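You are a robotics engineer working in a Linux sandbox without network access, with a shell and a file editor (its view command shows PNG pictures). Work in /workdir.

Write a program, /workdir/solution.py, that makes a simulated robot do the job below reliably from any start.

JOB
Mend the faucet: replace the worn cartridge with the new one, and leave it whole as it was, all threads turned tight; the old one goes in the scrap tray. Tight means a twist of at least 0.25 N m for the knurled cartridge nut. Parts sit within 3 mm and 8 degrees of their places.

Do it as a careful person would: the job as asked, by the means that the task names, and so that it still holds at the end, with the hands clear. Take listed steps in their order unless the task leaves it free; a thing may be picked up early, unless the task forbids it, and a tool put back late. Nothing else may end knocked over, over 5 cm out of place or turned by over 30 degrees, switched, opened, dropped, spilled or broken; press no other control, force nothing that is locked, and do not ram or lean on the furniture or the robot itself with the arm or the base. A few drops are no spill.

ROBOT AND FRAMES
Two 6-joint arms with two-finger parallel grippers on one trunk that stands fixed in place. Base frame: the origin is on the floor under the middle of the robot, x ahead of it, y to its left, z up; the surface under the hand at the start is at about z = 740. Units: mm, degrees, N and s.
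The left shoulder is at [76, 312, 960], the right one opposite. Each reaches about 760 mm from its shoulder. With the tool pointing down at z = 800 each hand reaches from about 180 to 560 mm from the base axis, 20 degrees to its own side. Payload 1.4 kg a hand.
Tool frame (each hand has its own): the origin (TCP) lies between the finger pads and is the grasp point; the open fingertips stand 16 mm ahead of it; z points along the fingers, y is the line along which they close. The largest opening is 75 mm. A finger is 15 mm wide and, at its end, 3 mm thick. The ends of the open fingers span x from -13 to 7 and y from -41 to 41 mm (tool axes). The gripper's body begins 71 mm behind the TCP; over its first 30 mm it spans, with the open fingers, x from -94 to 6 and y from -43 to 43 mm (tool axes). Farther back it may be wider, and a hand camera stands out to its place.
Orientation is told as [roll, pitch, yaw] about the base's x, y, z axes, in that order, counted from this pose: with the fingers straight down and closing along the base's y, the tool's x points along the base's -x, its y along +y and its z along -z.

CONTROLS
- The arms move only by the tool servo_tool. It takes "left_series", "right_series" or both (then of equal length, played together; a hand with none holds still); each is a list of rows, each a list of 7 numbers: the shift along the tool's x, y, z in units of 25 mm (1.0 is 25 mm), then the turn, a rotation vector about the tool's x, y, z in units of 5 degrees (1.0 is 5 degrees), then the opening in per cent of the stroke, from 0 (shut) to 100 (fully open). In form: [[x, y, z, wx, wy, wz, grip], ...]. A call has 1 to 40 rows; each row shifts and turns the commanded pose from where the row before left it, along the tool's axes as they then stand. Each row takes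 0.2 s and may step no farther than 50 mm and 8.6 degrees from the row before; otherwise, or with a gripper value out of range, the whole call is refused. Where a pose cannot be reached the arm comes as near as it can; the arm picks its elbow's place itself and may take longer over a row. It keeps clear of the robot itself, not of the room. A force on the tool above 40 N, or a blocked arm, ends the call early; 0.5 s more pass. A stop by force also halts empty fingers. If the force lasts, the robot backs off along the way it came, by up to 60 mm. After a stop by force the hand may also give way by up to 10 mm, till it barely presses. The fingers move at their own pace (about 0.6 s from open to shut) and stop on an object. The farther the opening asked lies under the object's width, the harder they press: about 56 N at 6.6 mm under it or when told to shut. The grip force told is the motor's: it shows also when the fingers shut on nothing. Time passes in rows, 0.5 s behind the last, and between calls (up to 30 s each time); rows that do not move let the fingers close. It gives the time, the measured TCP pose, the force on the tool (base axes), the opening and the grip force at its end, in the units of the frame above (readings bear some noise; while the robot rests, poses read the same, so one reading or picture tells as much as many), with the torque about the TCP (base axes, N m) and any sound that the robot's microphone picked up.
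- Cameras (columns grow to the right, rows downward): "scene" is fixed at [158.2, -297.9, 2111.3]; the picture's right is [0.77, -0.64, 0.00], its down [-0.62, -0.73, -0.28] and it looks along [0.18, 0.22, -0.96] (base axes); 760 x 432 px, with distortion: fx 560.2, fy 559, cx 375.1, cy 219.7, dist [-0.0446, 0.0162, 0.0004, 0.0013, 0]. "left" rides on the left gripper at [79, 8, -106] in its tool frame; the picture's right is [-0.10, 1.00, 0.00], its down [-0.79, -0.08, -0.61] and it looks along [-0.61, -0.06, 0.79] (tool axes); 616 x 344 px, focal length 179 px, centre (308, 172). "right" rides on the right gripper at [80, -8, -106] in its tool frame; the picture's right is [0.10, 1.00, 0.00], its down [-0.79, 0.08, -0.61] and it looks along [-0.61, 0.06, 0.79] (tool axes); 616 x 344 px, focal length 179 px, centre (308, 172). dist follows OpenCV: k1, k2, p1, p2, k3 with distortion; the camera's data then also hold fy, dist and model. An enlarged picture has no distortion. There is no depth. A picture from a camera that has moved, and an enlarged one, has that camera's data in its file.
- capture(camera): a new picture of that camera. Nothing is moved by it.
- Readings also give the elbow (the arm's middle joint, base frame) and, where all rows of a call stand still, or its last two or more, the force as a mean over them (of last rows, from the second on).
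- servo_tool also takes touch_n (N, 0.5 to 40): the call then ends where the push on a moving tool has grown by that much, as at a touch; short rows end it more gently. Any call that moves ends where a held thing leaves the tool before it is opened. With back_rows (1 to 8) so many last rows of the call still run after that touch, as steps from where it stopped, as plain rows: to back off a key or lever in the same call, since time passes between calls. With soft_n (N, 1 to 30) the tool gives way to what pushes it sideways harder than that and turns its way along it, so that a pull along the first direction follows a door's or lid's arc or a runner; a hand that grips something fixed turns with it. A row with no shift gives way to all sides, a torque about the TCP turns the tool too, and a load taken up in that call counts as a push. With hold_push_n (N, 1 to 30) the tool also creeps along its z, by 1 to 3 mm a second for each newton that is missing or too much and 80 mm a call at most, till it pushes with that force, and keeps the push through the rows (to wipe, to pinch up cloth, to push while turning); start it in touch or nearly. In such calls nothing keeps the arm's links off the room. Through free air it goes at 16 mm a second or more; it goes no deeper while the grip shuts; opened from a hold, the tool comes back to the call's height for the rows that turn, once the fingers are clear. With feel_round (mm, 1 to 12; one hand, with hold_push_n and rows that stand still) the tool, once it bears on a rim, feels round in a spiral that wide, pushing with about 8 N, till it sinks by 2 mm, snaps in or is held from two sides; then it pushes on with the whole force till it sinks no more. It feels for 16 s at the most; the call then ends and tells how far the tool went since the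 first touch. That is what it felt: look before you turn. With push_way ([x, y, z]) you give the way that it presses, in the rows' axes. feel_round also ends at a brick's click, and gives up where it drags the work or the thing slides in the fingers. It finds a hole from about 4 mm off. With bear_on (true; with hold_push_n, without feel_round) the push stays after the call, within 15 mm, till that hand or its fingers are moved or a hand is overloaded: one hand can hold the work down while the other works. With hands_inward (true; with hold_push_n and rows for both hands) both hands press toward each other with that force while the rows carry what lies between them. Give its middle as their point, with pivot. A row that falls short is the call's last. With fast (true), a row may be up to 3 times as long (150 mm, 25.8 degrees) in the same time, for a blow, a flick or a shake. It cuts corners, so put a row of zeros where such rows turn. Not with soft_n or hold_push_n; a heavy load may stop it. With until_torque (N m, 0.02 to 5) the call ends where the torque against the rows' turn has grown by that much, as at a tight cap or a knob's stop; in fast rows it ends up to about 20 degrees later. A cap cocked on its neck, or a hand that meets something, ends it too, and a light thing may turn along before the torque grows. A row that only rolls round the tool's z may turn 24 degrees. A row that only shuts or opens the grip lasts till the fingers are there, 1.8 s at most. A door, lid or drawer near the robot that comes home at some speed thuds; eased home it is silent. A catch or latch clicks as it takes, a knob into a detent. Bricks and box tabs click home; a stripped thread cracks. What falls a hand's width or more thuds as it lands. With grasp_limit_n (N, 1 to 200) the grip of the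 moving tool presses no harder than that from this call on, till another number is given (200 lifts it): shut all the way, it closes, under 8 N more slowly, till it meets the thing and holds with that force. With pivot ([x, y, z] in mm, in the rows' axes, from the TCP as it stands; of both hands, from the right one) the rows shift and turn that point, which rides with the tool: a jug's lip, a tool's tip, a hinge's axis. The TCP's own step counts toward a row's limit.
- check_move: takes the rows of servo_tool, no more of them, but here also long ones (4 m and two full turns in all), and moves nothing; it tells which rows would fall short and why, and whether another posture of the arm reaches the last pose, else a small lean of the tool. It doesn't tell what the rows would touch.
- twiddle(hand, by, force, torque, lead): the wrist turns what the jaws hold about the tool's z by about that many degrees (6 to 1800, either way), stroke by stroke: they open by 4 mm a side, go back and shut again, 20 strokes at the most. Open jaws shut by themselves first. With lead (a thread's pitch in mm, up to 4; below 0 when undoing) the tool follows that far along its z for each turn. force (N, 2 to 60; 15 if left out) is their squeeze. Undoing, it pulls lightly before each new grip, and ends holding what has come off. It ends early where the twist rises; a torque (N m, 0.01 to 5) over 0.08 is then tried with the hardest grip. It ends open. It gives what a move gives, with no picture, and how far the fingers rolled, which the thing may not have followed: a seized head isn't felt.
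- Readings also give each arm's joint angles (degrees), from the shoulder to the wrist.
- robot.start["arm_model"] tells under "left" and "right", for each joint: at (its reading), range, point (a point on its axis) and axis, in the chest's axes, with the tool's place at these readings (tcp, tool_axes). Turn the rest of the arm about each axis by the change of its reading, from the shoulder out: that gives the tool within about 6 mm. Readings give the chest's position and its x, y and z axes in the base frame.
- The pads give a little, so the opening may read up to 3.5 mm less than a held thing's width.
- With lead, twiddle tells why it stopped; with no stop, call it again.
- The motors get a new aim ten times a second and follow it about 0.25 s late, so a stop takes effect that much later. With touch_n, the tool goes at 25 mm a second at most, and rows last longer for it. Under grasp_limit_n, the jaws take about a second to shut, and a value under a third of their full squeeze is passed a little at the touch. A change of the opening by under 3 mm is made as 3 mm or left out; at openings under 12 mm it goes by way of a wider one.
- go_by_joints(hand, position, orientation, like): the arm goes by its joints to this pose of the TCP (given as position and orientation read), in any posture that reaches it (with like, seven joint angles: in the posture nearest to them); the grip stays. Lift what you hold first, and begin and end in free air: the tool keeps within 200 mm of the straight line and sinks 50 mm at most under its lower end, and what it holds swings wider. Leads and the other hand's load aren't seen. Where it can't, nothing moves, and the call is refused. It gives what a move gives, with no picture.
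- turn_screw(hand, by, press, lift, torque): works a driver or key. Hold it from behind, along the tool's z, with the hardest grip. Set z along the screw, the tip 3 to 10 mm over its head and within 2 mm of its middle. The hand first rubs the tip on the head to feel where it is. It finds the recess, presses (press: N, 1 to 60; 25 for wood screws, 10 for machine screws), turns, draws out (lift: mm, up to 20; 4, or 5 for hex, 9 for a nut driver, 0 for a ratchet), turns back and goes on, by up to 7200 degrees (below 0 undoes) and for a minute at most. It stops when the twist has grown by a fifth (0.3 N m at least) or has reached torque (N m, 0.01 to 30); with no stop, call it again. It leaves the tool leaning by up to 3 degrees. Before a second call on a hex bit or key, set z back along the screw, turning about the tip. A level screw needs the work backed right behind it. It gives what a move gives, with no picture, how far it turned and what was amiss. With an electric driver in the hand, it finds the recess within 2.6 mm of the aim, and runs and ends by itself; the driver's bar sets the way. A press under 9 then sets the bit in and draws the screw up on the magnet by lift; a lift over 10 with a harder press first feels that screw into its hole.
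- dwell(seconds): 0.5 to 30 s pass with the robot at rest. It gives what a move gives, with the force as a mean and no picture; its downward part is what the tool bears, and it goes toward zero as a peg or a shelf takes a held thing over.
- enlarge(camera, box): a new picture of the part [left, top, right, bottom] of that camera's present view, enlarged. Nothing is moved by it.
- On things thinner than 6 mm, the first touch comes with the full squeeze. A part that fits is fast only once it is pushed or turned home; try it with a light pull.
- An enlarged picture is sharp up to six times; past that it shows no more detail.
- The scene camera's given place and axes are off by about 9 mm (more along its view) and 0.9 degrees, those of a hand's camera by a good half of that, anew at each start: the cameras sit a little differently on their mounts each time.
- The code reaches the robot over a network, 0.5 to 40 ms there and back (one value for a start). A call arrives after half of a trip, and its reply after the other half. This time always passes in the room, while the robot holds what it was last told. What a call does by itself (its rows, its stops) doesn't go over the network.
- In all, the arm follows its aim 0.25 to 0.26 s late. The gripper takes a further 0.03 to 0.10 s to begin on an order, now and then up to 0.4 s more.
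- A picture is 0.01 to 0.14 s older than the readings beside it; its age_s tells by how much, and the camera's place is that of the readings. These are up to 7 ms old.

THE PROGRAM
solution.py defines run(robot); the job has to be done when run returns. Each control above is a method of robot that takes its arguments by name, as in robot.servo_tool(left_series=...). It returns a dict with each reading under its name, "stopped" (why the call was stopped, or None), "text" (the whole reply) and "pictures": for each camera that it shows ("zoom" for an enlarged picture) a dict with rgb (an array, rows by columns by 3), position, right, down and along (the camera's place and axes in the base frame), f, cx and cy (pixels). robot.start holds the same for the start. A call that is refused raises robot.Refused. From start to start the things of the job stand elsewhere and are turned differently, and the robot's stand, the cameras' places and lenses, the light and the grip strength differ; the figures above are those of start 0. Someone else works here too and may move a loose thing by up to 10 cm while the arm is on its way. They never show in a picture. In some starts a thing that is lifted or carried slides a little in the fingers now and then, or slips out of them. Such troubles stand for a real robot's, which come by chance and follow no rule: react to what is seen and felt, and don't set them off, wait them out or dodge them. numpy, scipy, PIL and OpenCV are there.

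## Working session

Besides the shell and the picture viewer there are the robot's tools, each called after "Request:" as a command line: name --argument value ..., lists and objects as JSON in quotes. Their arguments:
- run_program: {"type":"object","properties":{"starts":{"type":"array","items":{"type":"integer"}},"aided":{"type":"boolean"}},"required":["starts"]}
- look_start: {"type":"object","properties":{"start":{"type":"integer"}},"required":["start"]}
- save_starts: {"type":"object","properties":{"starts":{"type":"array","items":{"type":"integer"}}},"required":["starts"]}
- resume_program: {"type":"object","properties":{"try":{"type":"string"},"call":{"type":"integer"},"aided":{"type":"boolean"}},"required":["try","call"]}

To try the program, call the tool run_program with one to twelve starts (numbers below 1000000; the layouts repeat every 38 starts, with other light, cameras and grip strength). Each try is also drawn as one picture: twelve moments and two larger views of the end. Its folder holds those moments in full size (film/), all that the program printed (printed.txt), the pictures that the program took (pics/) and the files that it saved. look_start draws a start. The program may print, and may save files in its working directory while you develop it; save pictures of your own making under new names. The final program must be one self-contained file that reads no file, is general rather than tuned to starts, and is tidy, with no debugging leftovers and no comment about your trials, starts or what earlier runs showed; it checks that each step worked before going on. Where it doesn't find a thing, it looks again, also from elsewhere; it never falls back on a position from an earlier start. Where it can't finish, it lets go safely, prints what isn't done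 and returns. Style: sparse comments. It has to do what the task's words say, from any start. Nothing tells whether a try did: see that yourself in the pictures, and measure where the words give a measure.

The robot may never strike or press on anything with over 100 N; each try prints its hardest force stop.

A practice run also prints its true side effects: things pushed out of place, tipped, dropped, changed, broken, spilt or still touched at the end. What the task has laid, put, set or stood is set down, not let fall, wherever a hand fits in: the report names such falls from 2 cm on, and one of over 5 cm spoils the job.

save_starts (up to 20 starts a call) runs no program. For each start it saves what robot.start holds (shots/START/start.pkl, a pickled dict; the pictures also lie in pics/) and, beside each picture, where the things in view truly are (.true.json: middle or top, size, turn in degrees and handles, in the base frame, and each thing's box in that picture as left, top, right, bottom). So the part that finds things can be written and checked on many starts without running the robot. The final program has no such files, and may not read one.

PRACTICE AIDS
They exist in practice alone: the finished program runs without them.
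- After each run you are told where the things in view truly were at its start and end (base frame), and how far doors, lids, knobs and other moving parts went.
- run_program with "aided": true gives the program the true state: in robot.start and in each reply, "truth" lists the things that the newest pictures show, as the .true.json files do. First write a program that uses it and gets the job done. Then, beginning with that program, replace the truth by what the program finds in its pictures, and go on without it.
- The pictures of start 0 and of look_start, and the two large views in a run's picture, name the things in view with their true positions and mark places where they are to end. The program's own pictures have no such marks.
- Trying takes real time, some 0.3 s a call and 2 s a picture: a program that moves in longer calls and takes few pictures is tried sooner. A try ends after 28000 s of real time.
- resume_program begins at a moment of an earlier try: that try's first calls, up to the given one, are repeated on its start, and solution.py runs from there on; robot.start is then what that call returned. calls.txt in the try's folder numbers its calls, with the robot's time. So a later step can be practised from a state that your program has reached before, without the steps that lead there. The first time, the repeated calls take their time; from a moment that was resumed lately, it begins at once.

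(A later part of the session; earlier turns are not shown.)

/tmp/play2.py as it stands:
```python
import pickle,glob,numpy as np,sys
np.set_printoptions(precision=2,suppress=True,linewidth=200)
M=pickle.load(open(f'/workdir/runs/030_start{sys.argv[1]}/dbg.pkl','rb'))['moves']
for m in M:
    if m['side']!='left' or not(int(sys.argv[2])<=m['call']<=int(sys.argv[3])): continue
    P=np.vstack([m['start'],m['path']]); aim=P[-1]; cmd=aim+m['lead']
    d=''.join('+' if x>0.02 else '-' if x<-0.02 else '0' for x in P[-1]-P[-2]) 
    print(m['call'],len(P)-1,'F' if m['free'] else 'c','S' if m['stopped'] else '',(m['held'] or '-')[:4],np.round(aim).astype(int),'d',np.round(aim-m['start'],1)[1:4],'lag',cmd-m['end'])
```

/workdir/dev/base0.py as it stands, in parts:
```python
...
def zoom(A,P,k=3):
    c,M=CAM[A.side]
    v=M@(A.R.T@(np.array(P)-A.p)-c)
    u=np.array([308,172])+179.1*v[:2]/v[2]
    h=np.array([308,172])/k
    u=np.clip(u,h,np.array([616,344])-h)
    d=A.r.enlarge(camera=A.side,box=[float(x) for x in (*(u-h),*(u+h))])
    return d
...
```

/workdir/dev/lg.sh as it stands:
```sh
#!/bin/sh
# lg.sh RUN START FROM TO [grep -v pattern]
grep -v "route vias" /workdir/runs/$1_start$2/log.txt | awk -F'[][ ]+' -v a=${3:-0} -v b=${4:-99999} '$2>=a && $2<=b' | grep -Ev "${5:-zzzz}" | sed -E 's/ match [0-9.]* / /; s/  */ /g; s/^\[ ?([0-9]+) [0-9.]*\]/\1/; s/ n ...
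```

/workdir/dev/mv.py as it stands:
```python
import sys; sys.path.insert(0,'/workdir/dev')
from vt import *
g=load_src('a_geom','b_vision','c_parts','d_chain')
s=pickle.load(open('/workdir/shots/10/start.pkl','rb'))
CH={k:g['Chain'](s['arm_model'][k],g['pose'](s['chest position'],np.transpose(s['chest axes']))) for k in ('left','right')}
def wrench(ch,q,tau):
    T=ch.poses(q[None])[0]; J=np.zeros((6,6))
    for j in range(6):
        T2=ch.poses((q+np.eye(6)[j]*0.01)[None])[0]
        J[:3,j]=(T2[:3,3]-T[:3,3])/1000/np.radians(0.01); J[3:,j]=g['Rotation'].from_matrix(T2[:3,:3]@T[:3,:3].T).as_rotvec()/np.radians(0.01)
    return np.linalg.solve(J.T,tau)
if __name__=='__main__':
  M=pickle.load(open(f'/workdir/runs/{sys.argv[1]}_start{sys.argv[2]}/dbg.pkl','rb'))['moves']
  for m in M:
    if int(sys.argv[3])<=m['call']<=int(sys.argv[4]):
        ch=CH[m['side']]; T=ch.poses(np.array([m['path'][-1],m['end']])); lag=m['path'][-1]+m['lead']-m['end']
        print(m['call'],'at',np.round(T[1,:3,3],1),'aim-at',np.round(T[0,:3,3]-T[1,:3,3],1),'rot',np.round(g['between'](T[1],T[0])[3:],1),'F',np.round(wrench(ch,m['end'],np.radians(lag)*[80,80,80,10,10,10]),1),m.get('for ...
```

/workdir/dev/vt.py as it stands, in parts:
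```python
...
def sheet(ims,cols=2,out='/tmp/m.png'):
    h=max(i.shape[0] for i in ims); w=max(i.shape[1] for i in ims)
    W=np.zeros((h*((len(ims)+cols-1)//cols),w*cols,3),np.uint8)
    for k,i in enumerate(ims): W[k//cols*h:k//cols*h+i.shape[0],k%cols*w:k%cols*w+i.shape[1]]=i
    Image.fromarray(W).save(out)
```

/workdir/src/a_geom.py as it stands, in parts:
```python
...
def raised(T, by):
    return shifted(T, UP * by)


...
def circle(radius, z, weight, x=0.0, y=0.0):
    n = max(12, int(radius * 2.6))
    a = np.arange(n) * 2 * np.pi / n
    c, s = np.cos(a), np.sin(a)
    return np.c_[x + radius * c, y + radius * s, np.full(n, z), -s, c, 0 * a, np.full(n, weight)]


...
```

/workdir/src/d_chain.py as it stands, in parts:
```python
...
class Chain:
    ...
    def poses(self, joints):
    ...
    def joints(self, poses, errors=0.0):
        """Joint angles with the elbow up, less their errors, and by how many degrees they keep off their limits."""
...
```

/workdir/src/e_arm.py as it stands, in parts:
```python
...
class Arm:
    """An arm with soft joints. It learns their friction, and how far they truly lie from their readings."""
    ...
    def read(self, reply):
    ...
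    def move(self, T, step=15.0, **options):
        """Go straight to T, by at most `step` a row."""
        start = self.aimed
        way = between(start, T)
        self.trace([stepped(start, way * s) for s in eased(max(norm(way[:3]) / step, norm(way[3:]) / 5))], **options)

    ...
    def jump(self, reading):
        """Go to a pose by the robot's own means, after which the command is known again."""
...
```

```bash
cd /workdir; dev/lg.sh 030 1 485 505 "sight l faucet" | cut -c1-130; cat > dev/pics.py <<'E'
import sys,glob,os; sys.path.insert(0,'/workdir/dev')
from vt import *
# pics.py RUN START call,call,... [cols] [scale]   pictures taken at those calls, with the fits drawn in
def by_call(run,start):
    D=f'/workdir/runs/{run}_start{start}'
    calls=[l.split() for l in open(D+'/calls.txt')]
    n=[int(c[0]) for c in calls if c[-1]=='enlarge']
    fs=sorted(glob.glob(D+'/pics/*zoom.png'),key=lambda f:int(os.path.basename(f).split('_')[0]))
    return dict(zip(n,fs))
def load(f):
    d=json.load(open(f[:-4]+'.json')); d['rgb']=np.array(Image.open(f).convert('RGB')); return d
if __name__=='__main__':
    ims=[]
    k=float(sys.argv[3]) if len(sys.argv)>3 else 1
    for item in sys.argv[1].split('+'):
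        run,start,cs=item.split(':'); m=by_call(run,start)
        try: dr=pickle.load(open(f'/workdir/runs/{run}_start{start}/dbg.pkl','rb'))['draw']
        except Exception: dr=[]
        if '-' in cs: a,b=map(int,cs.split('-')); cs=[c for c in m if a<=c<=b]
        else: cs=[int(c) for c in cs.split(',')]
        for c in cs:
            im=cv2.resize(load(m[c])['rgb'],None,fx=k,fy=k,interpolation=cv2.INTER_AREA if k<1 else cv2.INTER_CUBIC); t=f'{start}:{c}'
            for i,d in enumerate([d for d in dr if d[0]==c]):
                t+=f' {d[1][:6]} {d[2]:.2f}'
                if not os.environ.get('RAW'):
                  for p in d[3]: cv2.circle(im,(int(((p[0]+.5)*k-.5)*16),int(((p[1]+.5)*k-.5)*16)),10,[(255,0,255),(0,255,255),(255,255,0)][i%3],-1,cv2.LINE_AA,4)
            cv2.putText(im,t,(4,14),cv2.FONT_HERSHEY_SIMPLEX,0.45,(255,255,0),1,cv2.LINE_AA); ims.append(im)
    sheet(ims,int(sys.argv[2]) if len(sys.argv)>2 else 3)
E
python3 dev/pics.py 030:1:500,504,506,514,568,584+030:18:222,229,230 3 0.9
```

```text
485 sight_held ring True 0.69 -> (423.9,328.1,887 y1.9 t0.5) TRUE [427, 331] foot 885 y0 t1
486 bring [ 0 0 44] -> [ 0.84 -0.46 43.46]
487 bring [ 0. 0. 16.] -> [ 0.03 0.24 15.98]
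488 sight_held ring True 0.70 -> (422.1,328.9,859 y2.2 t0.2) TRUE [425, 332] foot 858 y1 t0
489 bring [ 0. 0. 16.] -> [-1.51 -1.33 13.73]
490 bring [ 0. 0. 16.] -> [-0.44 0.71 15.65]
491 bring [ 0. 0. 16.] -> [ 0.26 0.43 16.44]
492 bring [0. 0. 5.] -> [-0.37 -1.64 5.04]
492 enter ring [-0.37 -1.64]
493 bring [-0.37 -1.64 -9. ] -> [ 0.66 -1.69 0.1 ]
497 sight l ring True 0.78 -> (421.9,327.4,843.5 y2 t0.4) TRUE [425, 330] foot 843 y0 t0
497 fit ring at (0.1,-0.1,103.5 y0 t0.4) TRUE [425, 330] foot 843 y0 t0
497 ===== put the dome on
497 plan dome left (318.4,399.2,759 y14.7 t0) stops False
499 travel l (318.4,399.2,839 y14.7 t0) err [ 0.82 -1.94 1.1 ]
500 sight l dome True 0.76 -> (318.1,397.2,740 y29.7 t0) TRUE [320, 394] foot 740 y28 t0
504 close_on dome False w 74.9 tool (314,395,840.5 y14.6 t0.7)
504 pick dome False
504 plan dome left (315.2,396.4,759 y14.7 t0) stops False
505 travel l (318.1,397.2,900 y0 t0) err [ 0.57 -1.56 1.27]Traceback (most recent call last):
  File "/workdir/dev/pics.py", line 22, in <module>
    im=cv2.resize(load(m[c])['rgb'],None,fx=k,fy=k,interpolation=cv2.INTER_AREA if k<1 else cv2.INTER_CUBIC); t=f'{start}:{c}'
                       ~^^^
KeyError: 504
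```

```bash
cd /workdir; python3 dev/mv.py 030 1 499 505 | cut -c1-90; python3 dev/mv.py 030 0 245 254 | cut -c1-90;  python3 dev/pics.py 030:1:500,506,514,568,584+030:18:222,229,230+030:0:249 3 0.9
```

```text
499 at [319.6 401.2 837.9] aim-at [-0.2  0.8 -0.6] rot [-0.  -0.1 -0.5] F [-9.1 -1.4  0.5 
501 at [316.4 399.9 838.8] aim-at [-0.4  0.5 -0. ] rot [-0.  -0.3 -0.3] F [-10.9  -4.2   0
502 at [314.9 399.2 772.7] aim-at [ 1.5  1.3 -6.2] rot [-0.6 -0.1 -0.2] F [ 2.   0.8 -9.6 
504 at [314.4 399.2 839.1] aim-at [ 0.4 -0.  -1.1] rot [-0.1 -0.1  0.1] F [-1.6  0.2  4.1 
505 at [319.8 400.1 898.5] aim-at [-0.5  1.4 -0.8] rot [-0.1 -0.1  0.3] F [-3.8 -0.6  3.  
245 at [508.6 -66.3 874.2] aim-at [0.4 1.4 2.6] rot [-0.3  0.4  0.2] F [19.7  7.8  5.  -2.
247 at [507.  -67.3 873.2] aim-at [2.  0.8 4.2] rot [-0.4  0.1  0.1] F [14.8  5.6  7.3 -1.
248 at [509.6 -65.9 803.1] aim-at [-0.5 -0.5 -0.7] rot [ 0.2 -0.  -0.2] F [ 9.2  3.1 -1.2 
250 at [507.3 -65.3 792.7] aim-at [ 2.1 -0.8  3.2] rot [-0.4 -0.1  0.3] F [ 4.9  2.5 -0.7 
254 at [506.1 -66.8 872. ] aim-at [0.7 1.3 3.9] rot [-0.3 -0.1 -0. ] F [36.5 15.6 10.8 -4.
```

View /tmp/m.png

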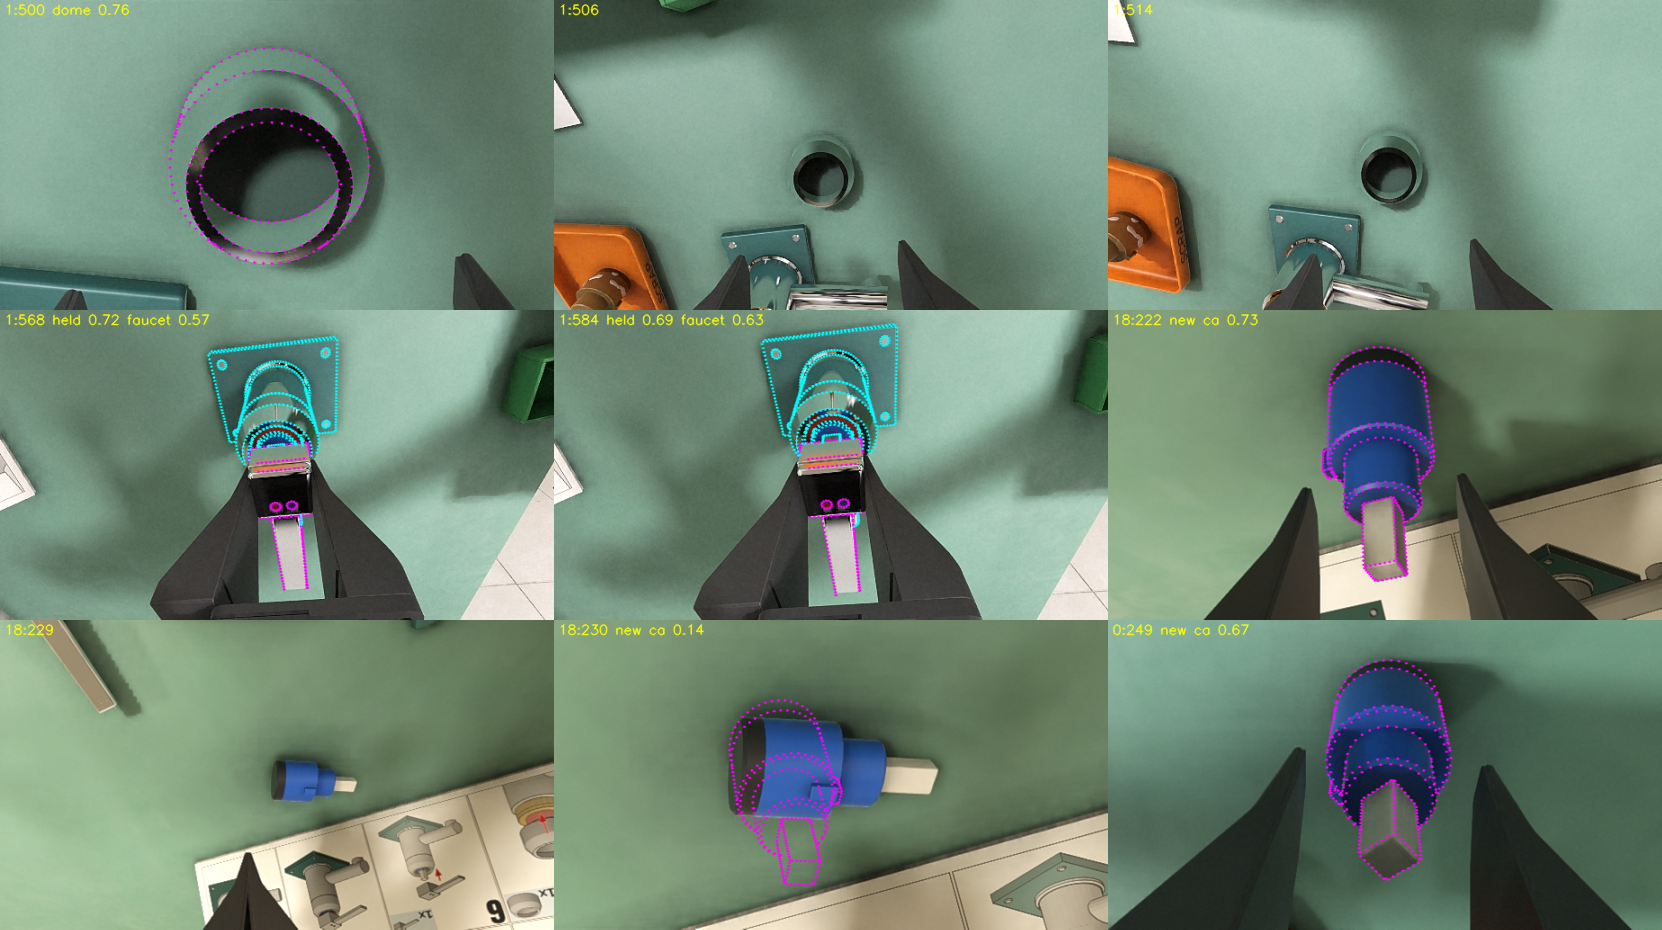

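```bash
cd /workdir; cat > /tmp/dahl.py <<'E'
import pickle,glob,numpy as np,sys
from scipy.optimize import least_squares
np.set_printoptions(precision=2,suppress=True,linewidth=200)
def data(st):
    M=[m for m in pickle.load(open(f'/workdir/runs/030_start{st}/dbg.pkl','rb'))['moves'] if m['side']=='left']
    out=[]; dirty=False
    for m in M:
        P=np.vstack([m['start'],m['path']])
        if P[:,2].min()<42: dirty=True
        if m['stopped']: dirty=False
        # actual path: intended path with the true end
        A=P.copy(); A[-1]=m['end']
        out.append((A,m['path'][-1]+m['lead']-m['end'],m['free'] and not m['stopped'] and not dirty,m['held'],m['end'],m['call']))
    return out
def zs(D,j,x0):
    z=0;Z=[];prev=None
    for A,*_ in D:
        a=A[:,j] if prev is None else np.r_[prev,A[:,j]]
        if abs(a[-1]-a[-2])<1 and len(a)>3:
            # blend the end error over the last rows
            pass
        for d in np.diff(a if len(a)>8 else a[[0,-1]]) if len(a)<=8 else np.diff(np.r_[a[:-4],a[-1]]):
            s=np.sign(d); z=s+(z-s)*np.exp(-abs(d)/x0)
        prev=a[-1]; Z.append(z)
    return np.array(Z)
for st in (1,7,9,15,18,2):
    D=data(st); ok=np.array([d[2] for d in D]); L=np.array([d[1] for d in D]); Q=np.array([d[4] for d in D]); H=np.array([d[3] is not None for d in D])
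    print('start',st,ok.sum(),len(ok))
    for j in range(6):
        res=[]
        for x0 in 0.01,0.05,0.1,0.2,0.3,0.5:
            z=zs(D,j,x0); X=np.c_[z,np.ones(len(z)),H,np.sin(np.radians(Q[:,1]))-.6]
            c=np.linalg.lstsq(X[ok],L[ok,j],rcond=None)[0]; res.append(((X@c-L[:,j])[ok].std(),x0,c))
        print('  ',j,np.array([r[0] for r in res]),min(res,key=lambda r:r[0])[1:])
E
python3 /tmp/dahl.py
```

```text
start 1 185 460
   0 [0.16 0.15 0.14 0.14 0.14 0.15] (0.2, array([ 0.2 , -0.06,  0.13,  0.07]))
   1 [0.45 0.38 0.41 0.5  0.54 0.59] (0.05, array([ 0.71, -0.13, -0.17,  0.14]))
   2 [0.41 0.41 0.42 0.45 0.47 0.49] (0.01, array([ 0.33,  0.06,  0.19, -0.5 ]))
   3 [0.32 0.31 0.31 0.31 0.32 0.33] (0.1, array([ 0.18, -0.07, -0.19,  0.3 ]))
   4 [0.2  0.2  0.2  0.2  0.21 0.21] (0.1, array([ 0.22,  0.05, -0.08,  0.29]))
   5 [0.31 0.3  0.29 0.3  0.3  0.31] (0.1, array([ 0.28, -0.04,  0.24,  0.04]))
start 7 138 294
   0 [0.17 0.16 0.14 0.13 0.12 0.12] (0.3, array([ 0.29, -0.02,  0.01,  0.11]))
   1 [0.55 0.56 0.59 0.64 0.67 0.7 ] (0.01, array([0.54, 0.07, 0.1 , 0.01]))
   2 [0.61 0.59 0.58 0.56 0.56 0.57] (0.3, array([ 0.54, -0.18, -0.63,  0.31]))
   3 [0.42 0.41 0.4  0.39 0.38 0.39] (0.3, array([0.38, 0.11, 0.27, 0.38]))
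   4 [0.26 0.23 0.22 0.23 0.24 0.26] (0.1, array([ 0.34, -0.02,  0.04,  0.15]))
   5 [0.22 0.21 0.21 0.21 0.21 0.21] (0.2, array([ 0.2 , -0.04,  0.08,  0.42]))
start 9 179 299
   0 [0.22 0.21 0.2  0.19 0.19 0.19] (0.3, array([ 0.22, -0.  , -0.23,  0.21]))
   1 [0.47 0.47 0.53 0.6  0.64 0.68] (0.05, array([ 0.78, -0.04, -0.21, -0.39]))
   2 [0.37 0.36 0.38 0.4  0.42 0.43] (0.05, array([ 0.45, -0.34,  0.11,  0.35]))
   3 [0.27 0.27 0.26 0.27 0.27 0.27] (0.1, array([ 0.24,  0.11, -0.11, -0.07]))
   4 [0.29 0.27 0.25 0.24 0.25 0.27] (0.2, array([ 0.4 , -0.11,  0.11,  0.32]))
   5 [0.31 0.3  0.29 0.29 0.29 0.3 ] (0.2, array([ 0.3 , -0.2 , -0.27,  0.42]))
start 15 141 284
   0 [0.17 0.15 0.14 0.13 0.13 0.14] (0.2, array([ 0.18, -0.02,  0.01,  0.13]))
   1 [0.38 0.38 0.42 0.49 0.53 0.59] (0.01, array([ 0.7 , -0.14, -0.05,  0.21]))
   2 [0.55 0.54 0.54 0.56 0.57 0.59] (0.05, array([ 0.41, -0.16,  0.  , -0.06]))
   3 [0.38 0.39 0.4  0.4  0.41 0.41] (0.01, array([0.22, 0.08, 0.05, 0.26]))
   4 [0.32 0.31 0.3  0.3  0.31 0.32] (0.1, array([ 0.24,  0.05, -0.19, -0.  ]))
   5 [0.36 0.36 0.36 0.36 0.36 0.37] (0.05, array([ 0.21, -0.23, -0.03,  0.35]))
start 18 60 159
   0 [0.17 0.16 0.15 0.14 0.14 0.15] (0.3, array([ 0.19, -0.01, -0.09, -0.07]))
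   1 [0.48 0.44 0.44 0.47 0.5  0.55] (0.1, array([ 0.79, -0.05, -0.11, -0.2 ]))
   2 [0.49 0.48 0.49 0.5  0.51 0.53] (0.05, array([ 0.38,  0.01, -0.02, -0.01]))
   3 [0.32 0.3  0.29 0.29 0.29 0.3 ] (0.2, array([ 0.37, -0.07,  0.02,  0.  ]))
   4 [0.26 0.23 0.22 0.23 0.24 0.27] (0.1, array([ 0.31,  0.04, -0.19,  0.13]))
   5 [0.22 0.21 0.2  0.2  0.21 0.23] (0.1, array([ 0.29,  0.03, -0.11,  0.09]))
start 2 51 422
   0 [0.19 0.17 0.14 0.11 0.1  0.1 ] (0.3, array([ 0.3 ,  0.03,  0.01, -0.21]))
   1 [0.45 0.44 0.47 0.53 0.57 0.6 ] (0.05, array([ 0.67,  0.03, -0.08,  0.45]))
   2 [0.51 0.48 0.48 0.49 0.49 0.5 ] (0.1, array([ 0.54, -0.29,  0.11, -0.38]))
   3 [0.33 0.33 0.33 0.33 0.33 0.32] (0.5, array([ 0.39,  0.13, -0.08,  0.39]))
   4 [0.22 0.2  0.19 0.19 0.2  0.23] (0.1, array([ 0.27,  0.05, -0.2 , -0.39]))
   5 [0.33 0.34 0.34 0.34 0.34 0.34] (0.01, array([ 0.12,  0.08, -0.12, -0.98]))
```

```bash
cd /workdir; python3 /tmp/play2.py 15 0 120 | grep " F " | cut -c1-140 | head -50
```

```text
8 14 F  - [ 11  19  91  71  90 -64] d [ 15.5  -2.7 -12.7] lag [ 0.32  0.79 -0.82 -0.16 -0.3  -0.31]
12 29 F  - [-4 21 97 61 89 88] d [ 2.3  6.2 -9.6] lag [-0.1   0.29  0.32 -0.14 -0.28  0.28]
14 2 F  - [-4 21 97 61 89 88] d [ 0.1 -0.9  0.2] lag [ 0.11  0.58 -0.24  0.23  0.28  0.25]
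15 5 F  - [ -4  23 100  56  89  88] d [ 1.4  3.6 -4.7] lag [-0.13  0.58  0.49 -0.39 -0.31 -0.25]
17 3 F  - [ -4  24 100  56  89  88] d [ 0.8  0.2 -0.6] lag [ 0.02  0.6   0.48 -0.32 -0.38 -0.46]
21 11 F  leve [-28  16 121  43  92  61] d [ -6.2  24.2 -18.4] lag [-0.23 -0.43 -0.13 -0.13  0.42 -0.56]
23 1 F  leve [-28  16 120  43  91  61] d [ 0.7 -0.7  0.3] lag [-0.27  1.02 -1.24  0.53 -0.48 -0.64]
24 10 F  leve [-28  27 126  26  91  61] d [ 11.6   4.7 -16.4] lag [-0.14  0.58  0.11  0.   -0.43 -0.18]
30 8 F  - [-28  16 121  43  91  61] d [-12.4  -5.6  16.5] lag [ 0.07 -0.75 -0.8   0.53 -0.42 -0.  ]
32 10 F  - [-3 21 96 62 92 89] d [  5.7 -25.   18.9] lag [ 0.41  0.3  -0.19  0.09  0.62  0.42]
34 1 F  - [-2 21 96 61 92 89] d [-0.4  0.6 -0.5] lag [ 0.32 -1.17  0.99 -0.61  0.48  0.24]
35 8 F  - [ -2  26 104  50  92  89] d [  3.7   8.4 -12.3] lag [ 0.27  0.7   0.1  -0.04  0.32 -0.08]
37 3 F  - [ -2  26 105  48  92  89] d [ 0.4  0.5 -1.2] lag [ 0.12  0.44  0.37 -0.22 -0.48 -0.19]
41 16 F  dome [-38  37  88  54  92  81] d [16.1 -9.  -7.2] lag [-0.24  0.5   0.25 -0.02 -0.44 -0.25]
43 1 F  dome [-38  38  88  53  92  81] d [ 0.1  0.1 -0.2] lag [-0.02  0.38  0.33 -0.16 -0.24  0.28]
44 10 F  dome [-38  45  93  41  92  81] d [  7.5   5.2 -12.8] lag [ 0.25  0.61  0.43 -0.4   0.33  0.29]
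49 8 F  - [-38  37  88  54  92  81] d [-8.5 -5.6 14.1] lag [ 0.13 -0.8  -0.89  0.57 -0.02 -0.29]
51 10 F  - [-3 21 96 61 92 89] d [-16.    8.6   7.4] lag [ 0.44 -1.02  0.31  0.54  0.11  0.39]
53 1 F  - [-2 21 96 61 93 90] d [-0.2 -0.3  0.5] lag [ 0.29 -0.99 -0.48  0.07  0.41  0.32]
54 7 F  - [ -2  24 102  53  93  90] d [ 2.5  5.7 -8.6] lag [ 0.2   0.52  0.52 -0.27  0.12  0.27]
56 3 F  - [ -2  24 102  52  93  90] d [ 0.4  0.9 -1.2] lag [ 0.1   0.35  0.5  -0.21  0.29 -0.19]
60 10 F  ring [-2 61 45 72 92 87] d [ 39.5 -50.7  10.9] lag [ 0.18 -0.15  1.03 -0.41 -0.51  0.06]
62 1 F  ring [-2 61 45 73 92 87] d [-0.6  1.5 -0.5] lag [ 0.16 -1.3   0.35  0.08 -0.54 -0.3 ]
63 10 F  ring [-2 66 53 60 92 87] d [  3.7   8.4 -12.4] lag [ 0.03  0.71  0.12 -0.18 -0.52 -0.24]
68 8 F  - [-2 61 44 73 92 88] d [-4.7 -8.9 14. ] lag [-0.04 -2.04  1.05 -0.64 -0.31  0.12]
70 13 F  - [-2 24 93 62 92 74] d [-38.8  50.9 -11.9] lag [-0.1   0.75 -0.17  0.4  -0.32 -0.33]
72 1 F  - [-3 24 93 62 92 74] d [ 0.6 -0.7  0.5] lag [-0.22  0.09 -0.37  0.17 -0.4  -0.05]
73 9 F  - [ -3  28 101  50  92  74] d [  3.9   7.8 -12.1] lag [-0.16  0.27  0.89 -0.58 -0.41  0.23]
76 2 F  - [ 10  29  99  50  92 -61] d [-1.1  1.8 -1. ] lag [-0.06 -0.94  0.61 -0.32 -0.43 -0.1 ]
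83 2 F  - [ 10  29  99  51  92 -61] d [ 0.7  0.3 -0.5] lag [-0.19  0.72  0.35 -0.35  0.53 -0.34]
90 2 F  - [ 10  29  99  51  92 -61] d [ 0.6  0.1 -0. ] lag [-0.18  0.45 -0.37  0.14  0.49 -0.24]
98 1 F  - [ 10  29  99  51  92 -61] d [-0.1  0.6 -0.3] lag [-0.11 -1.09  0.58 -0.41  0.42 -0.4 ]
105 2 F  - [ 10  29  99  51  92 -61] d [ 0.7 -0.1  0.4] lag [-0.22  0.36 -0.12  0.03  0.5  -0.48]
112 2 F  - [ 10  29  99  51  92 -61] d [ 0.5 -0.2  0.5] lag [-0.18  0.62 -0.35  0.38  0.34 -0.67]
120 1 F  - [ 10  29  99  51  91 -61] d [ 0.5 -0.3  0.3] lag [-0.24  0.84 -0.63  0.27  0.59 -0.62]
```

```bash
cd /workdir; cat src/a_geom.py src/b_vision.py src/c_parts.py src/d_chain.py src/e_arm.py > solution.py; cat >> solution.py <<'E'

np.set_printoptions(precision=2, suppress=True, linewidth=220)
def run(robot):
    class R:
        start = robot.start
        def __getattr__(s, n):
            def g(**k):
                s.last = getattr(robot, n)(**k); return s.last
            return g
    r = R(); arm = Arm(r, 'left')
    out = open('log.txt', 'w')
    def show(tag):
        cmd = arm.chain.joints(arm.command[None])[0][0]
        print(tag, 'lag', cmd - arm.joints, 'ik-read', arm.joints - np.delete(r.last['left_joint angles'], 2), 'err', (arm.reading - arm.aimed)[:3, 3], file=out)
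    play = arm.play.copy()
    for q in (-2, 55, 53, 70, 92, 87), (-3, 20, 96, 62, 92, 89):
        T = arm.chain.poses(np.array([q], float))[0]; T = raised(T, 900 - T[2, 3])
        arm.jump(T); show('jump')
        for step in 15, 15, 5:
            for dz in -50, 50:
                arm.play = play.copy()
                arm.move(raised(arm.aimed, dz), step); show(f'move {dz} {step}')
                for _ in range(2):
                    arm.read(r.dwell(seconds=0.5)); show('   dwell')
E

```

```text
(no output)
```

Request:
run_program --starts '[15]'

```text
start 15: the program ran to its end; ended at 53 s after 38 calls; force stops 0; side effects: none; picture: runs/031_start15/film.png
truly, at the start (base frame, mm): new cartridge middle [325.0, 223.0, 778.0], turned 69.0 degrees; heat limit ring middle [425.0, 280.0, 848.0], turned -180.0 degrees; faucet lever middle [425.0, 316.0, 872.0], turned -180.0 degrees; faucet dome middle [425.0, 280.0, 842.0], turned -180.0 degrees; worn cartridge middle [425.0, 281.0, 840.0], turned -180.0 degrees; scrap tray top [445.0, 116.0, 744.0], turned 68.0 degrees; bleach cup middle [180.0, 290.0, 756.0], turned -82.0 degrees; cup cover middle [240.0, 90.0, 749.0], turned -86.0 degrees; scrap tray middle [445.0, 116.0, 751.0], turned 68.0 degrees
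truly, at the end (base frame, mm): new cartridge middle [325.0, 223.0, 778.0], turned 69.0 degrees; heat limit ring middle [425.0, 280.0, 848.0], turned -180.0 degrees; faucet lever middle [425.0, 316.0, 872.0], turned -180.0 degrees; faucet dome middle [425.0, 280.0, 842.0], turned -180.0 degrees; worn cartridge middle [425.0, 281.0, 840.0], turned -180.0 degrees; scrap tray top [445.0, 116.0, 744.0], turned 68.0 degrees; scrap tray middle [445.0, 116.0, 751.0], turned 68.0 degrees; bleach cup middle [180.0, 290.0, 756.0], turned -82.0 degrees; cup cover middle [240.0, 90.0, 749.0], turned -86.0 degrees; leaflet middle [739.0, 120.0, 873.0], turned -106.0 degrees
```

```bash
cd /workdir; sed 's/  */ /g' runs/031_start15/log.txt
```

```text
jump lag [ 0.17 0.29 -0.38 -0. 0.31 0.43] ik-read [-0.07 0.12 -0.06 0.03 -0.01 -0.03] err [ 0. 0. -0.]
move -50 15 lag [ 0.13 0.15 1.15 -0.73 0.29 0.28] ik-read [-0.03 -0.01 -0.04 -0.05 0.01 0.02] err [ 0.4 -0.3 -0.8]
 dwell lag [ 0.12 0.19 1.06 -0.68 0.29 0.27] ik-read [-0.02 -0.04 0.04 -0.1 0.01 0.03] err [ 0.3 -0.4 -0.9]
 dwell lag [ 0.12 0.04 1.31 -0.89 0.29 0.26] ik-read [-0.02 0.1 -0.21 0.1 0.01 0.04] err [ 0.3 -0.4 -1. ]
move 50 15 lag [-0.09 0.6 -0.4 0.37 -0.23 -0.17] ik-read [-0. -0.11 0.2 -0.19 -0.03 0.04] err [0.6 0.8 1. ]
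 dwell lag [-0.09 0.55 -0.28 0.3 -0.23 -0.17] ik-read [-0. -0.06 0.08 -0.12 -0.03 0.04] err [0.7 0.8 1.1]
 dwell lag [-0.09 0.5 -0.2 0.26 -0.23 -0.17] ik-read [-0. -0.01 -0.01 -0.08 -0.03 0.04] err [0.8 0.8 1.1]
move -50 15 lag [ 0.12 -0.17 1.7 -1.16 0.43 0.38] ik-read [-0.07 0.02 0.11 -0.13 -0.09 -0.01] err [ 0.3 -1.1 -1. ]
 dwell lag [ 0.11 -0.17 1.7 -1.16 0.43 0.37] ik-read [-0.06 0.01 0.11 -0.13 -0.09 0. ] err [ 0.3 -1.2 -1. ]
 dwell lag [ 0.1 -0.28 1.89 -1.34 0.42 0.37] ik-read [-0.06 0.13 -0.18 0.05 -0.08 0.01] err [ 0.2 -1.2 -1.1]
move 50 15 lag [-0.06 0.42 0.05 0.11 0.15 0.07] ik-read [-0.03 0.07 -0.05 -0.03 -0.01 -0. ] err [1.2 2. 1.29]
 dwell lag [-0.08 0.43 0. 0.14 0.15 0.05] ik-read [-0.01 -0.04 -0.01 -0.06 -0.01 0.02] err [1.2 1.8 1.19]
 dwell lag [-0.08 0.43 0. 0.14 0.15 0.05] ik-read [-0.01 -0.04 -0.01 -0.06 -0.01 0.02] err [1.2 1.8 1.19]
move -50 5 lag [ 0.13 0.18 0.38 -0.29 -0.38 -0.3 ] ik-read [ 0.01 0.07 -0.18 0.1 -0.08 -0.03] err [-1.3 -0.7 -4.01]
 dwell lag [ 0.11 0.21 0.33 -0.28 -0.38 -0.32] ik-read [-0.06 0.03 -0.13 0.09 -0.08 -0. ] err [-1.4 -0.9 -3.91]
 dwell lag [ 0.1 0.19 0.37 -0.29 -0.38 -0.24] ik-read [-0.05 0.05 -0.17 0.11 -0.08 -0.09] err [-1.4 -1. -3.91]
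move 50 5 lag [-0.12 1.04 -1.23 0.85 -0.34 0.1 ] ik-read [-0.07 0.05 0.02 0.03 -0.02 -0.03] err [0.3 0.8 0.89]
 dwell lag [-0.12 0.99 -1.14 0.81 -0.34 0.1 ] ik-read [-0.07 0.1 -0.07 0.07 -0.02 -0.03] err [0.4 0.8 0.89]
 dwell lag [-0.12 0.99 -1.14 0.81 -0.34 0.1 ] ik-read [-0.07 0. -0.07 0.07 -0.02 -0.03] err [0.4 0.8 0.89]
jump lag [-0.3 -0.93 0.66 -0.48 0.13 0.34] ik-read [-0. 0.01 -0.02 0.06 -0.03 0.06] err [ 0. 0. -0.]
move -50 15 lag [-0.27 0.78 0.34 -0.45 0.13 0.36] ik-read [-0.03 0.02 0.02 -0.09 -0.03 -0.06] err [-1.3 0.1 0.4]
 dwell lag [-0.27 0.79 0.3 -0.42 0.13 0.36] ik-read [-0.03 0.01 0.06 -0.12 -0.03 -0.06] err [-1.4 0.1 0.3]
 dwell lag [-0.27 0.8 0.26 -0.39 0.13 0.36] ik-read [-0.03 -0. 0.1 -0.15 -0.03 -0.06] err [-1.5 0.1 0.2]
move 50 15 lag [-0.03 -0.85 -0.42 0.21 0.02 0.05] ik-read [-0.05 0.01 -0.05 -0. 0.08 0.01] err [ 0.2 -1.3 0.5]
 dwell lag [-0.03 -0.86 -0.38 0.18 0.02 0.05] ik-read [-0.05 0.02 -0.09 0.03 0.08 0.01] err [ 0.3 -1.3 0.6]
 dwell lag [-0.03 -0.88 -0.33 0.15 0.02 0.05] ik-read [-0.05 0.04 -0.04 0.06 0.08 0.01] err [ 0.4 -1.3 0.7]
move -50 15 lag [-0.1 0.87 0.41 -0.6 -0.24 0.12] ik-read [-0.02 0.02 0.05 -0.03 -0.03 -0.06] err [-1.6 0.4 1.29]
 dwell lag [-0.1 0.8 0.49 -0.71 -0.25 0.11] ik-read [-0.02 0.09 -0.13 0.08 -0.03 -0.05] err [-1.7 0.4 1.19]
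 dwell lag [-0.1 0.8 0.49 -0.71 -0.25 0.11] ik-read [-0.02 0.09 -0.13 0.08 -0.03 -0.05] err [-1.7 0.4 1.19]
move 50 15 lag [ 0.04 -0.64 -0.94 0.53 0.24 0.02] ik-read [-0.02 0.1 -0.13 0.08 -0.02 0.04] err [-1. -0.9 -0.51]
 dwell lag [ 0.02 -0.57 -1.02 0.64 0.25 0.01] ik-read [-0. 0.03 0.06 -0.03 -0.02 0.05] err [-0.9 -1. -0.41]
 dwell lag [ 0.02 -0.59 -0.98 0.61 0.25 0.01] ik-read [-0. 0.05 0.01 0. -0.02 0.06] err [-0.8 -1. -0.31]
move -50 5 lag [-0.1 0.74 0.35 -0.42 -0.35 -0.39] ik-read [-0.02 0.06 -0.09 0.09 0.08 -0.05] err [-1.1 0.7 0.19]
 dwell lag [-0.1 0.76 0.32 -0.41 -0.35 -0.39] ik-read [-0.02 0.14 -0.06 0.08 0.08 -0.05] err [-1.2 0.7 0.19]
 dwell lag [-0.1 0.77 0.28 -0.38 -0.35 -0.38] ik-read [-0.02 0.03 -0.02 0.05 0.08 -0.05] err [-1.3 0.7 0.09]
move 50 5 lag [ 0.05 -0.75 -0.57 0.17 -0.25 -0.17] ik-read [-0.03 0.01 -0. -0.06 0.07 0.03] err [-0.9 -1.4 0.59]
 dwell lag [ 0.07 -0.77 -0.54 0.16 -0.25 -0.16] ik-read [-0.05 0.03 -0.03 -0.05 0.07 0.02] err [-0.8 -1.3 0.59]
 dwell lag [ 0.07 -0.79 -0.49 0.13 -0.25 -0.16] ik-read [-0.05 0.05 -0.08 -0.02 0.07 0.02] err [-0.7 -1.3 0.69]
```

```bash
cd /workdir; RAW=1 python3 dev/pics.py 030:1:603 1 1 ; python3 - <<'E'
import sys; sys.path.insert(0,'/workdir/dev')
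from pics import *
ims=[]
for st,c in (('1',603),('7',None),('15',None)):
    m=by_call('030',st); dr=pickle.load(open(f'/workdir/runs/030_start{st}/dbg.pkl','rb'))['draw']
    if c is None: c=[d[0] for d in dr if d[1]=='held'][-1]
    d=[d for d in dr if d[0]==c and d[1]=='held'][0]
    u=d[3]; x0,y0=(u.min(0)-(22,14)).astype(int); x1,y1=(u.max(0)+(22,14)).astype(int); k=4
    im=cv2.resize(load(m[c])['rgb'][y0:y1,x0:x1],None,fx=k,fy=k,interpolation=cv2.INTER_CUBIC); ims.append(im.copy())
    for p in u: cv2.circle(im,(int((p[0]-x0+.5)*k),int((p[1]-y0+.5)*k)),1,(255,0,255),-1)
    ims.append(im)
sheet(ims[:4],4)
E
```

```text
(no output)
```

View /tmp/m.png

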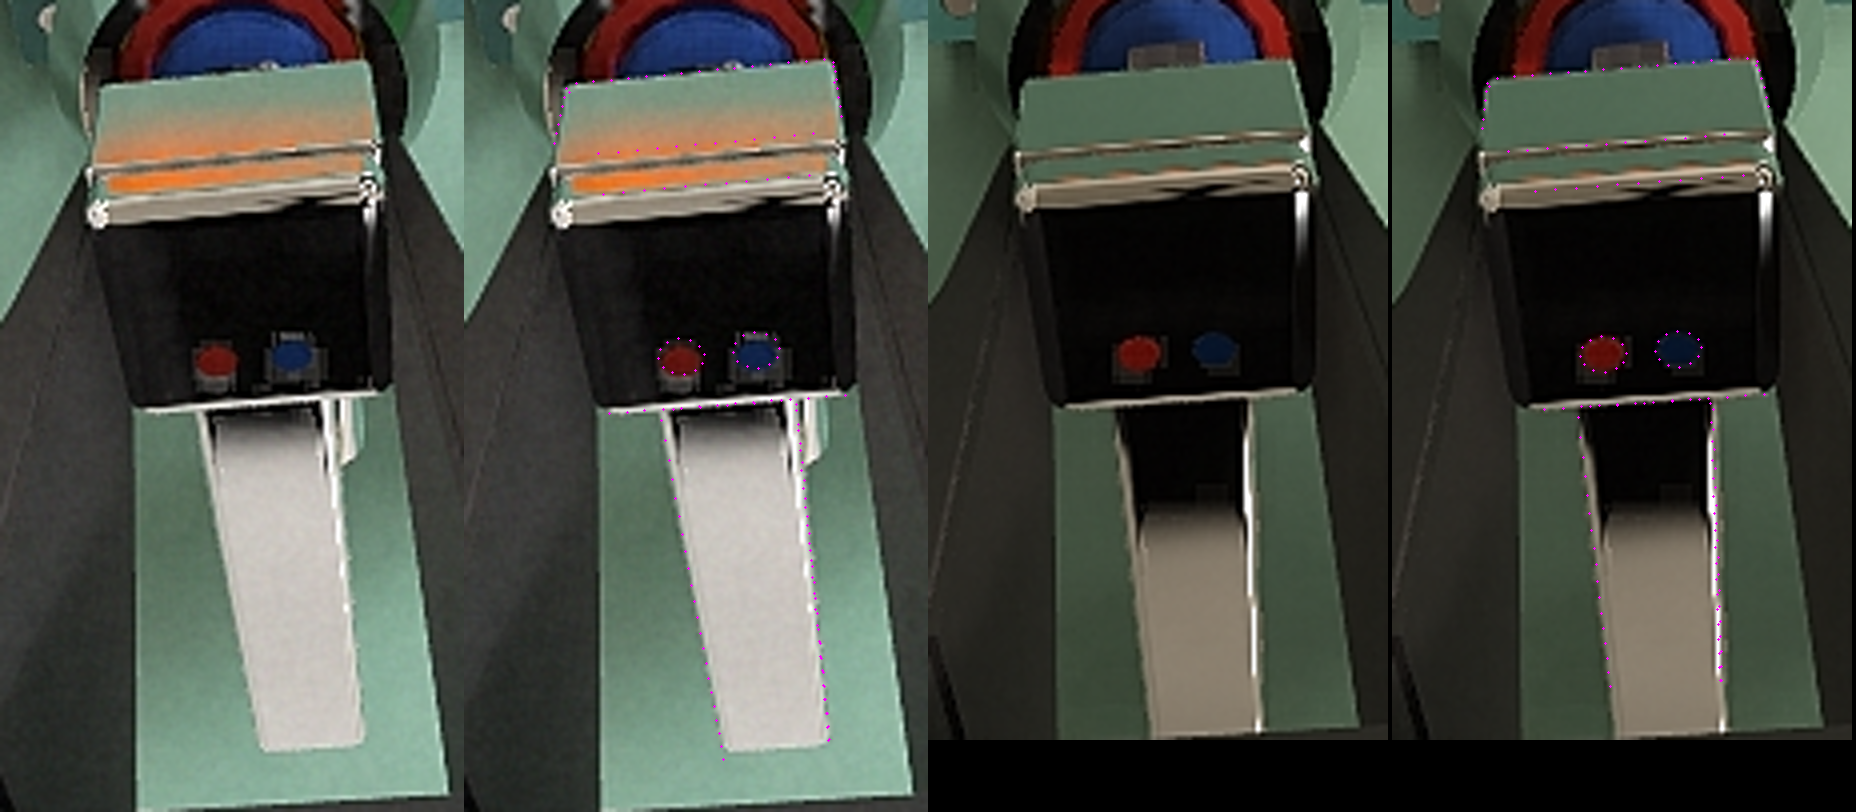

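```bash
cd /workdir; for s in 0 13 2 9 1 7 15; do echo "--- $s"; dev/lg.sh 030 $s 0 9999 | awk '/put the dome on/{f=1} /put the lever on/{f=0} f' | grep -E "snap lag|plan dome| -9. \]|heard" | cut -c1-80| tr '\n' ';'; echo; done; for s in 0 1 2 3 4 7 9 10 13 14 15 18; do dev/lg.sh 030 $s 0 9999 | grep -E "plan dome" | head -1 | cut -c1-70;  c=$(dev/lg.sh 030 $s 0 9999 | grep "heard: pop" | head -1 | cut -d' ' -f1); done; grep -h "heard" runs/030*/log.txt | sed 's/.*TEXT//' | sort | uniq -c
```

```text
--- 0
713 plan dome left (437.4,3.8,760 y-60.1 t10) stops False;734 bring [-0.29 -1.08 -9. ] -> [-0.6 -1.6 1.19];755 bring [ 0.15 0.16 -9. ] -> [ 0.02 -1.12 0.62];777 bring [ 0.46 -0.61 -9. ] -> [-0.02 -0.78 0.53];799 bring [-1.06 -0.77 -9. ] -> [-0.7 -1.91 0.97];
--- 13
488 plan dome left (444.1,1,759 y-134.9 t0) stops False;509 bring [-1.05 -1.18 -9. ] -> [-0.79 -1.21 0.79];531 bring [-0.84 0.28 -9. ] -> [-0.11 0.97 1.11];552 bring [-1.23 -0.03 -9. ] -> [0.05 0.58 0.75];574 bring [-0.77 0.82 -9. ] -> [-0.13 0.24 0.74];
--- 2
565 plan dome left (360.7,517.7,759 y105.1 t0) stops False;586 bring [-0.15 -0.34 -9. ] -> [-0.01 -0.25 2.07];608 bring [-0.36 -0.37 -9. ] -> [ 0.15 -0.25 1.93];655 bring [-0.63 -0.57 -9. ] -> [ 0.05 -0.2 1.54];664 TEXT heard: snap;664 snap lag [ 0.44 0.21 59.61];
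--- 9
435 plan dome left (400.8,42.3,759 y-135.1 t0) stops False;456 bring [-0.02 0.06 -9. ] -> [0.32 0.18 0.62];466 TEXT heard: snap;467 TEXT heard: pop;510 bring [ 0.89 0.12 -9. ] -> [ 0.77 -0.11 -0.03];519 TEXT heard: snap;519 snap lag [-0.7 -0.53 60.26];520 TEXT heard: pop;
--- 1
497 plan dome left (318.4,399.2,759 y14.7 t0) stops False;504 plan dome left (315.2,396.4,759 y14.7 t0) stops False;522 plan dome left (313.3,394.1,759.5 y14.7 t5) stops False;547 bring [ 0.5 -1.01 -9. ] -> [-0.01 -0.88 0.82];552 TEXT heard: snap;552 snap lag [-0.05 0.17 36.55];
--- 7
444 plan dome left (439.2,77.8,759 y60.1 t0) stops False;465 bring [-0.22 -1.1 -9. ] -> [ 0.69 -1.87 0.92];471 TEXT heard: snap;471 snap lag [ 0.67 -1.18 42.08];
--- 15
471 plan dome left (401,517.7,759 y120.1 t0) stops False;488 bring [-0.66 0.84 -9. ] -> [0.22 0.55 1.53];490 TEXT heard: snap;490 snap lag [ 0.4 -1.17 20.71];
30 plan dome left (514.3,117.3,845 y89.2 t0) stops False
53 plan dome left (424.9,326.6,845 y76.7 t0) stops False
30 plan dome left (520.3,328.8,845 y104.2 t0) stops False
30 plan dome left (466.9,170.6,845 y74.8 t0) stops False
30 plan dome left (519.7,125.2,846 y-17 t10) stops False
31 plan dome left (516.1,221.2,845 y86.6 t0) stops False
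30 plan dome left (470,172.2,845 y74.3 t0) stops False
30 plan dome left (525.4,123.8,845 y88.5 t0) stops False
30 plan dome left (468.5,119.3,845 y72.4 t0) stops False
30 plan dome left (518.1,172.3,845 y88.7 t0) stops False
30 plan dome left (416.1,275.6,845 y92.6 t0) stops False
30 plan dome left (468.2,326.6,845 y75.7 t0) stops False
     14  heard: pop
      6  heard: snap
```

```bash
cd /workdir; grep -l -i "snap" runs/0[0-2]*/printed.txt runs/0[0-2]*/log.txt 2>/dev/null | head; for f in $(grep -l -i "snap" runs/0[0-2][0-6]*/printed.txt runs/0[0-2][0-6]*/log.txt 2>/dev/null | head -3); do echo $f; grep -i -B8 -A6 "snap" $f | cut -c1-170 | head -24; done
```

```text
runs/023_start5/printed.txt
runs/029_start5/log.txt
runs/023_start5/printed.txt
dn [425.0, 230.0, 842.0] 826.0 180.0 0 [425.9 229.  843.9] [-0.3 -0.2 -0.2] [ -2.7  -0.8 -38.9] [ 2.3  1.3 18.8] 52.4 None ['heard: snap', 'stops so far: 1, the hardest a
dn [425.0, 230.0, 842.0] 826.0 180.0 0 [425.8 228.3 843.6] [-0.4 -0.4 -0.2] [ -2.6  -0.1 -45.6] [ 2.3  0.9 21.2] 52.4 None ['stops so far: 1, the hardest at 41 N']
dn [425.0, 230.0, 842.0] 826.0 180.0 0 [425.9 228.4 843.3] [-0.4 -0.4 -0.2] [ -2.7  -0.2 -52.3] [ 2.3  1.3 23.7] 52.4 None ['stops so far: 1, the hardest at 41 N']
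dn [425.0, 230.0, 842.0] 826.0 180.0 0 [425.5 228.5 842.7] [-0.4 -0.4 -0.2] [ -2.3  -0.3 -58.7] [ 1.4  0.7 27.1] 52.4 None ['stops so far: 1, the hardest at 41 N']
dn [425.0, 230.0, 842.0] 826.0 180.0 0 [424.9 228.5 841.8] [-0.4 -0.3 -0.2] [ -1.7  -0.3 -64.8] [-0.1  1.6 29.2] 52.4 None ['stops so far: 1, the hardest at 41 N']
dn [425.0, 230.0, 842.0] 826.0 180.0 0 [423.6 228.8 839.1] [-0.3  0.1 -0.2] [ -0.4  -0.6 -69.1] [-1.1  0.8 31.2] 52.4 None ['stops so far: 1, the hardest at 41 N']
dn [425.0, 230.0, 842.0] 826.0 179.0 0 [422.9 228.9 837.1] [-0.2  0.4 -0.2] [  0.3  -0.7 -74.1] [-1.9  1.7 35.3] 52.4 None ['stops so far: 1, the hardest at 41 N']
```

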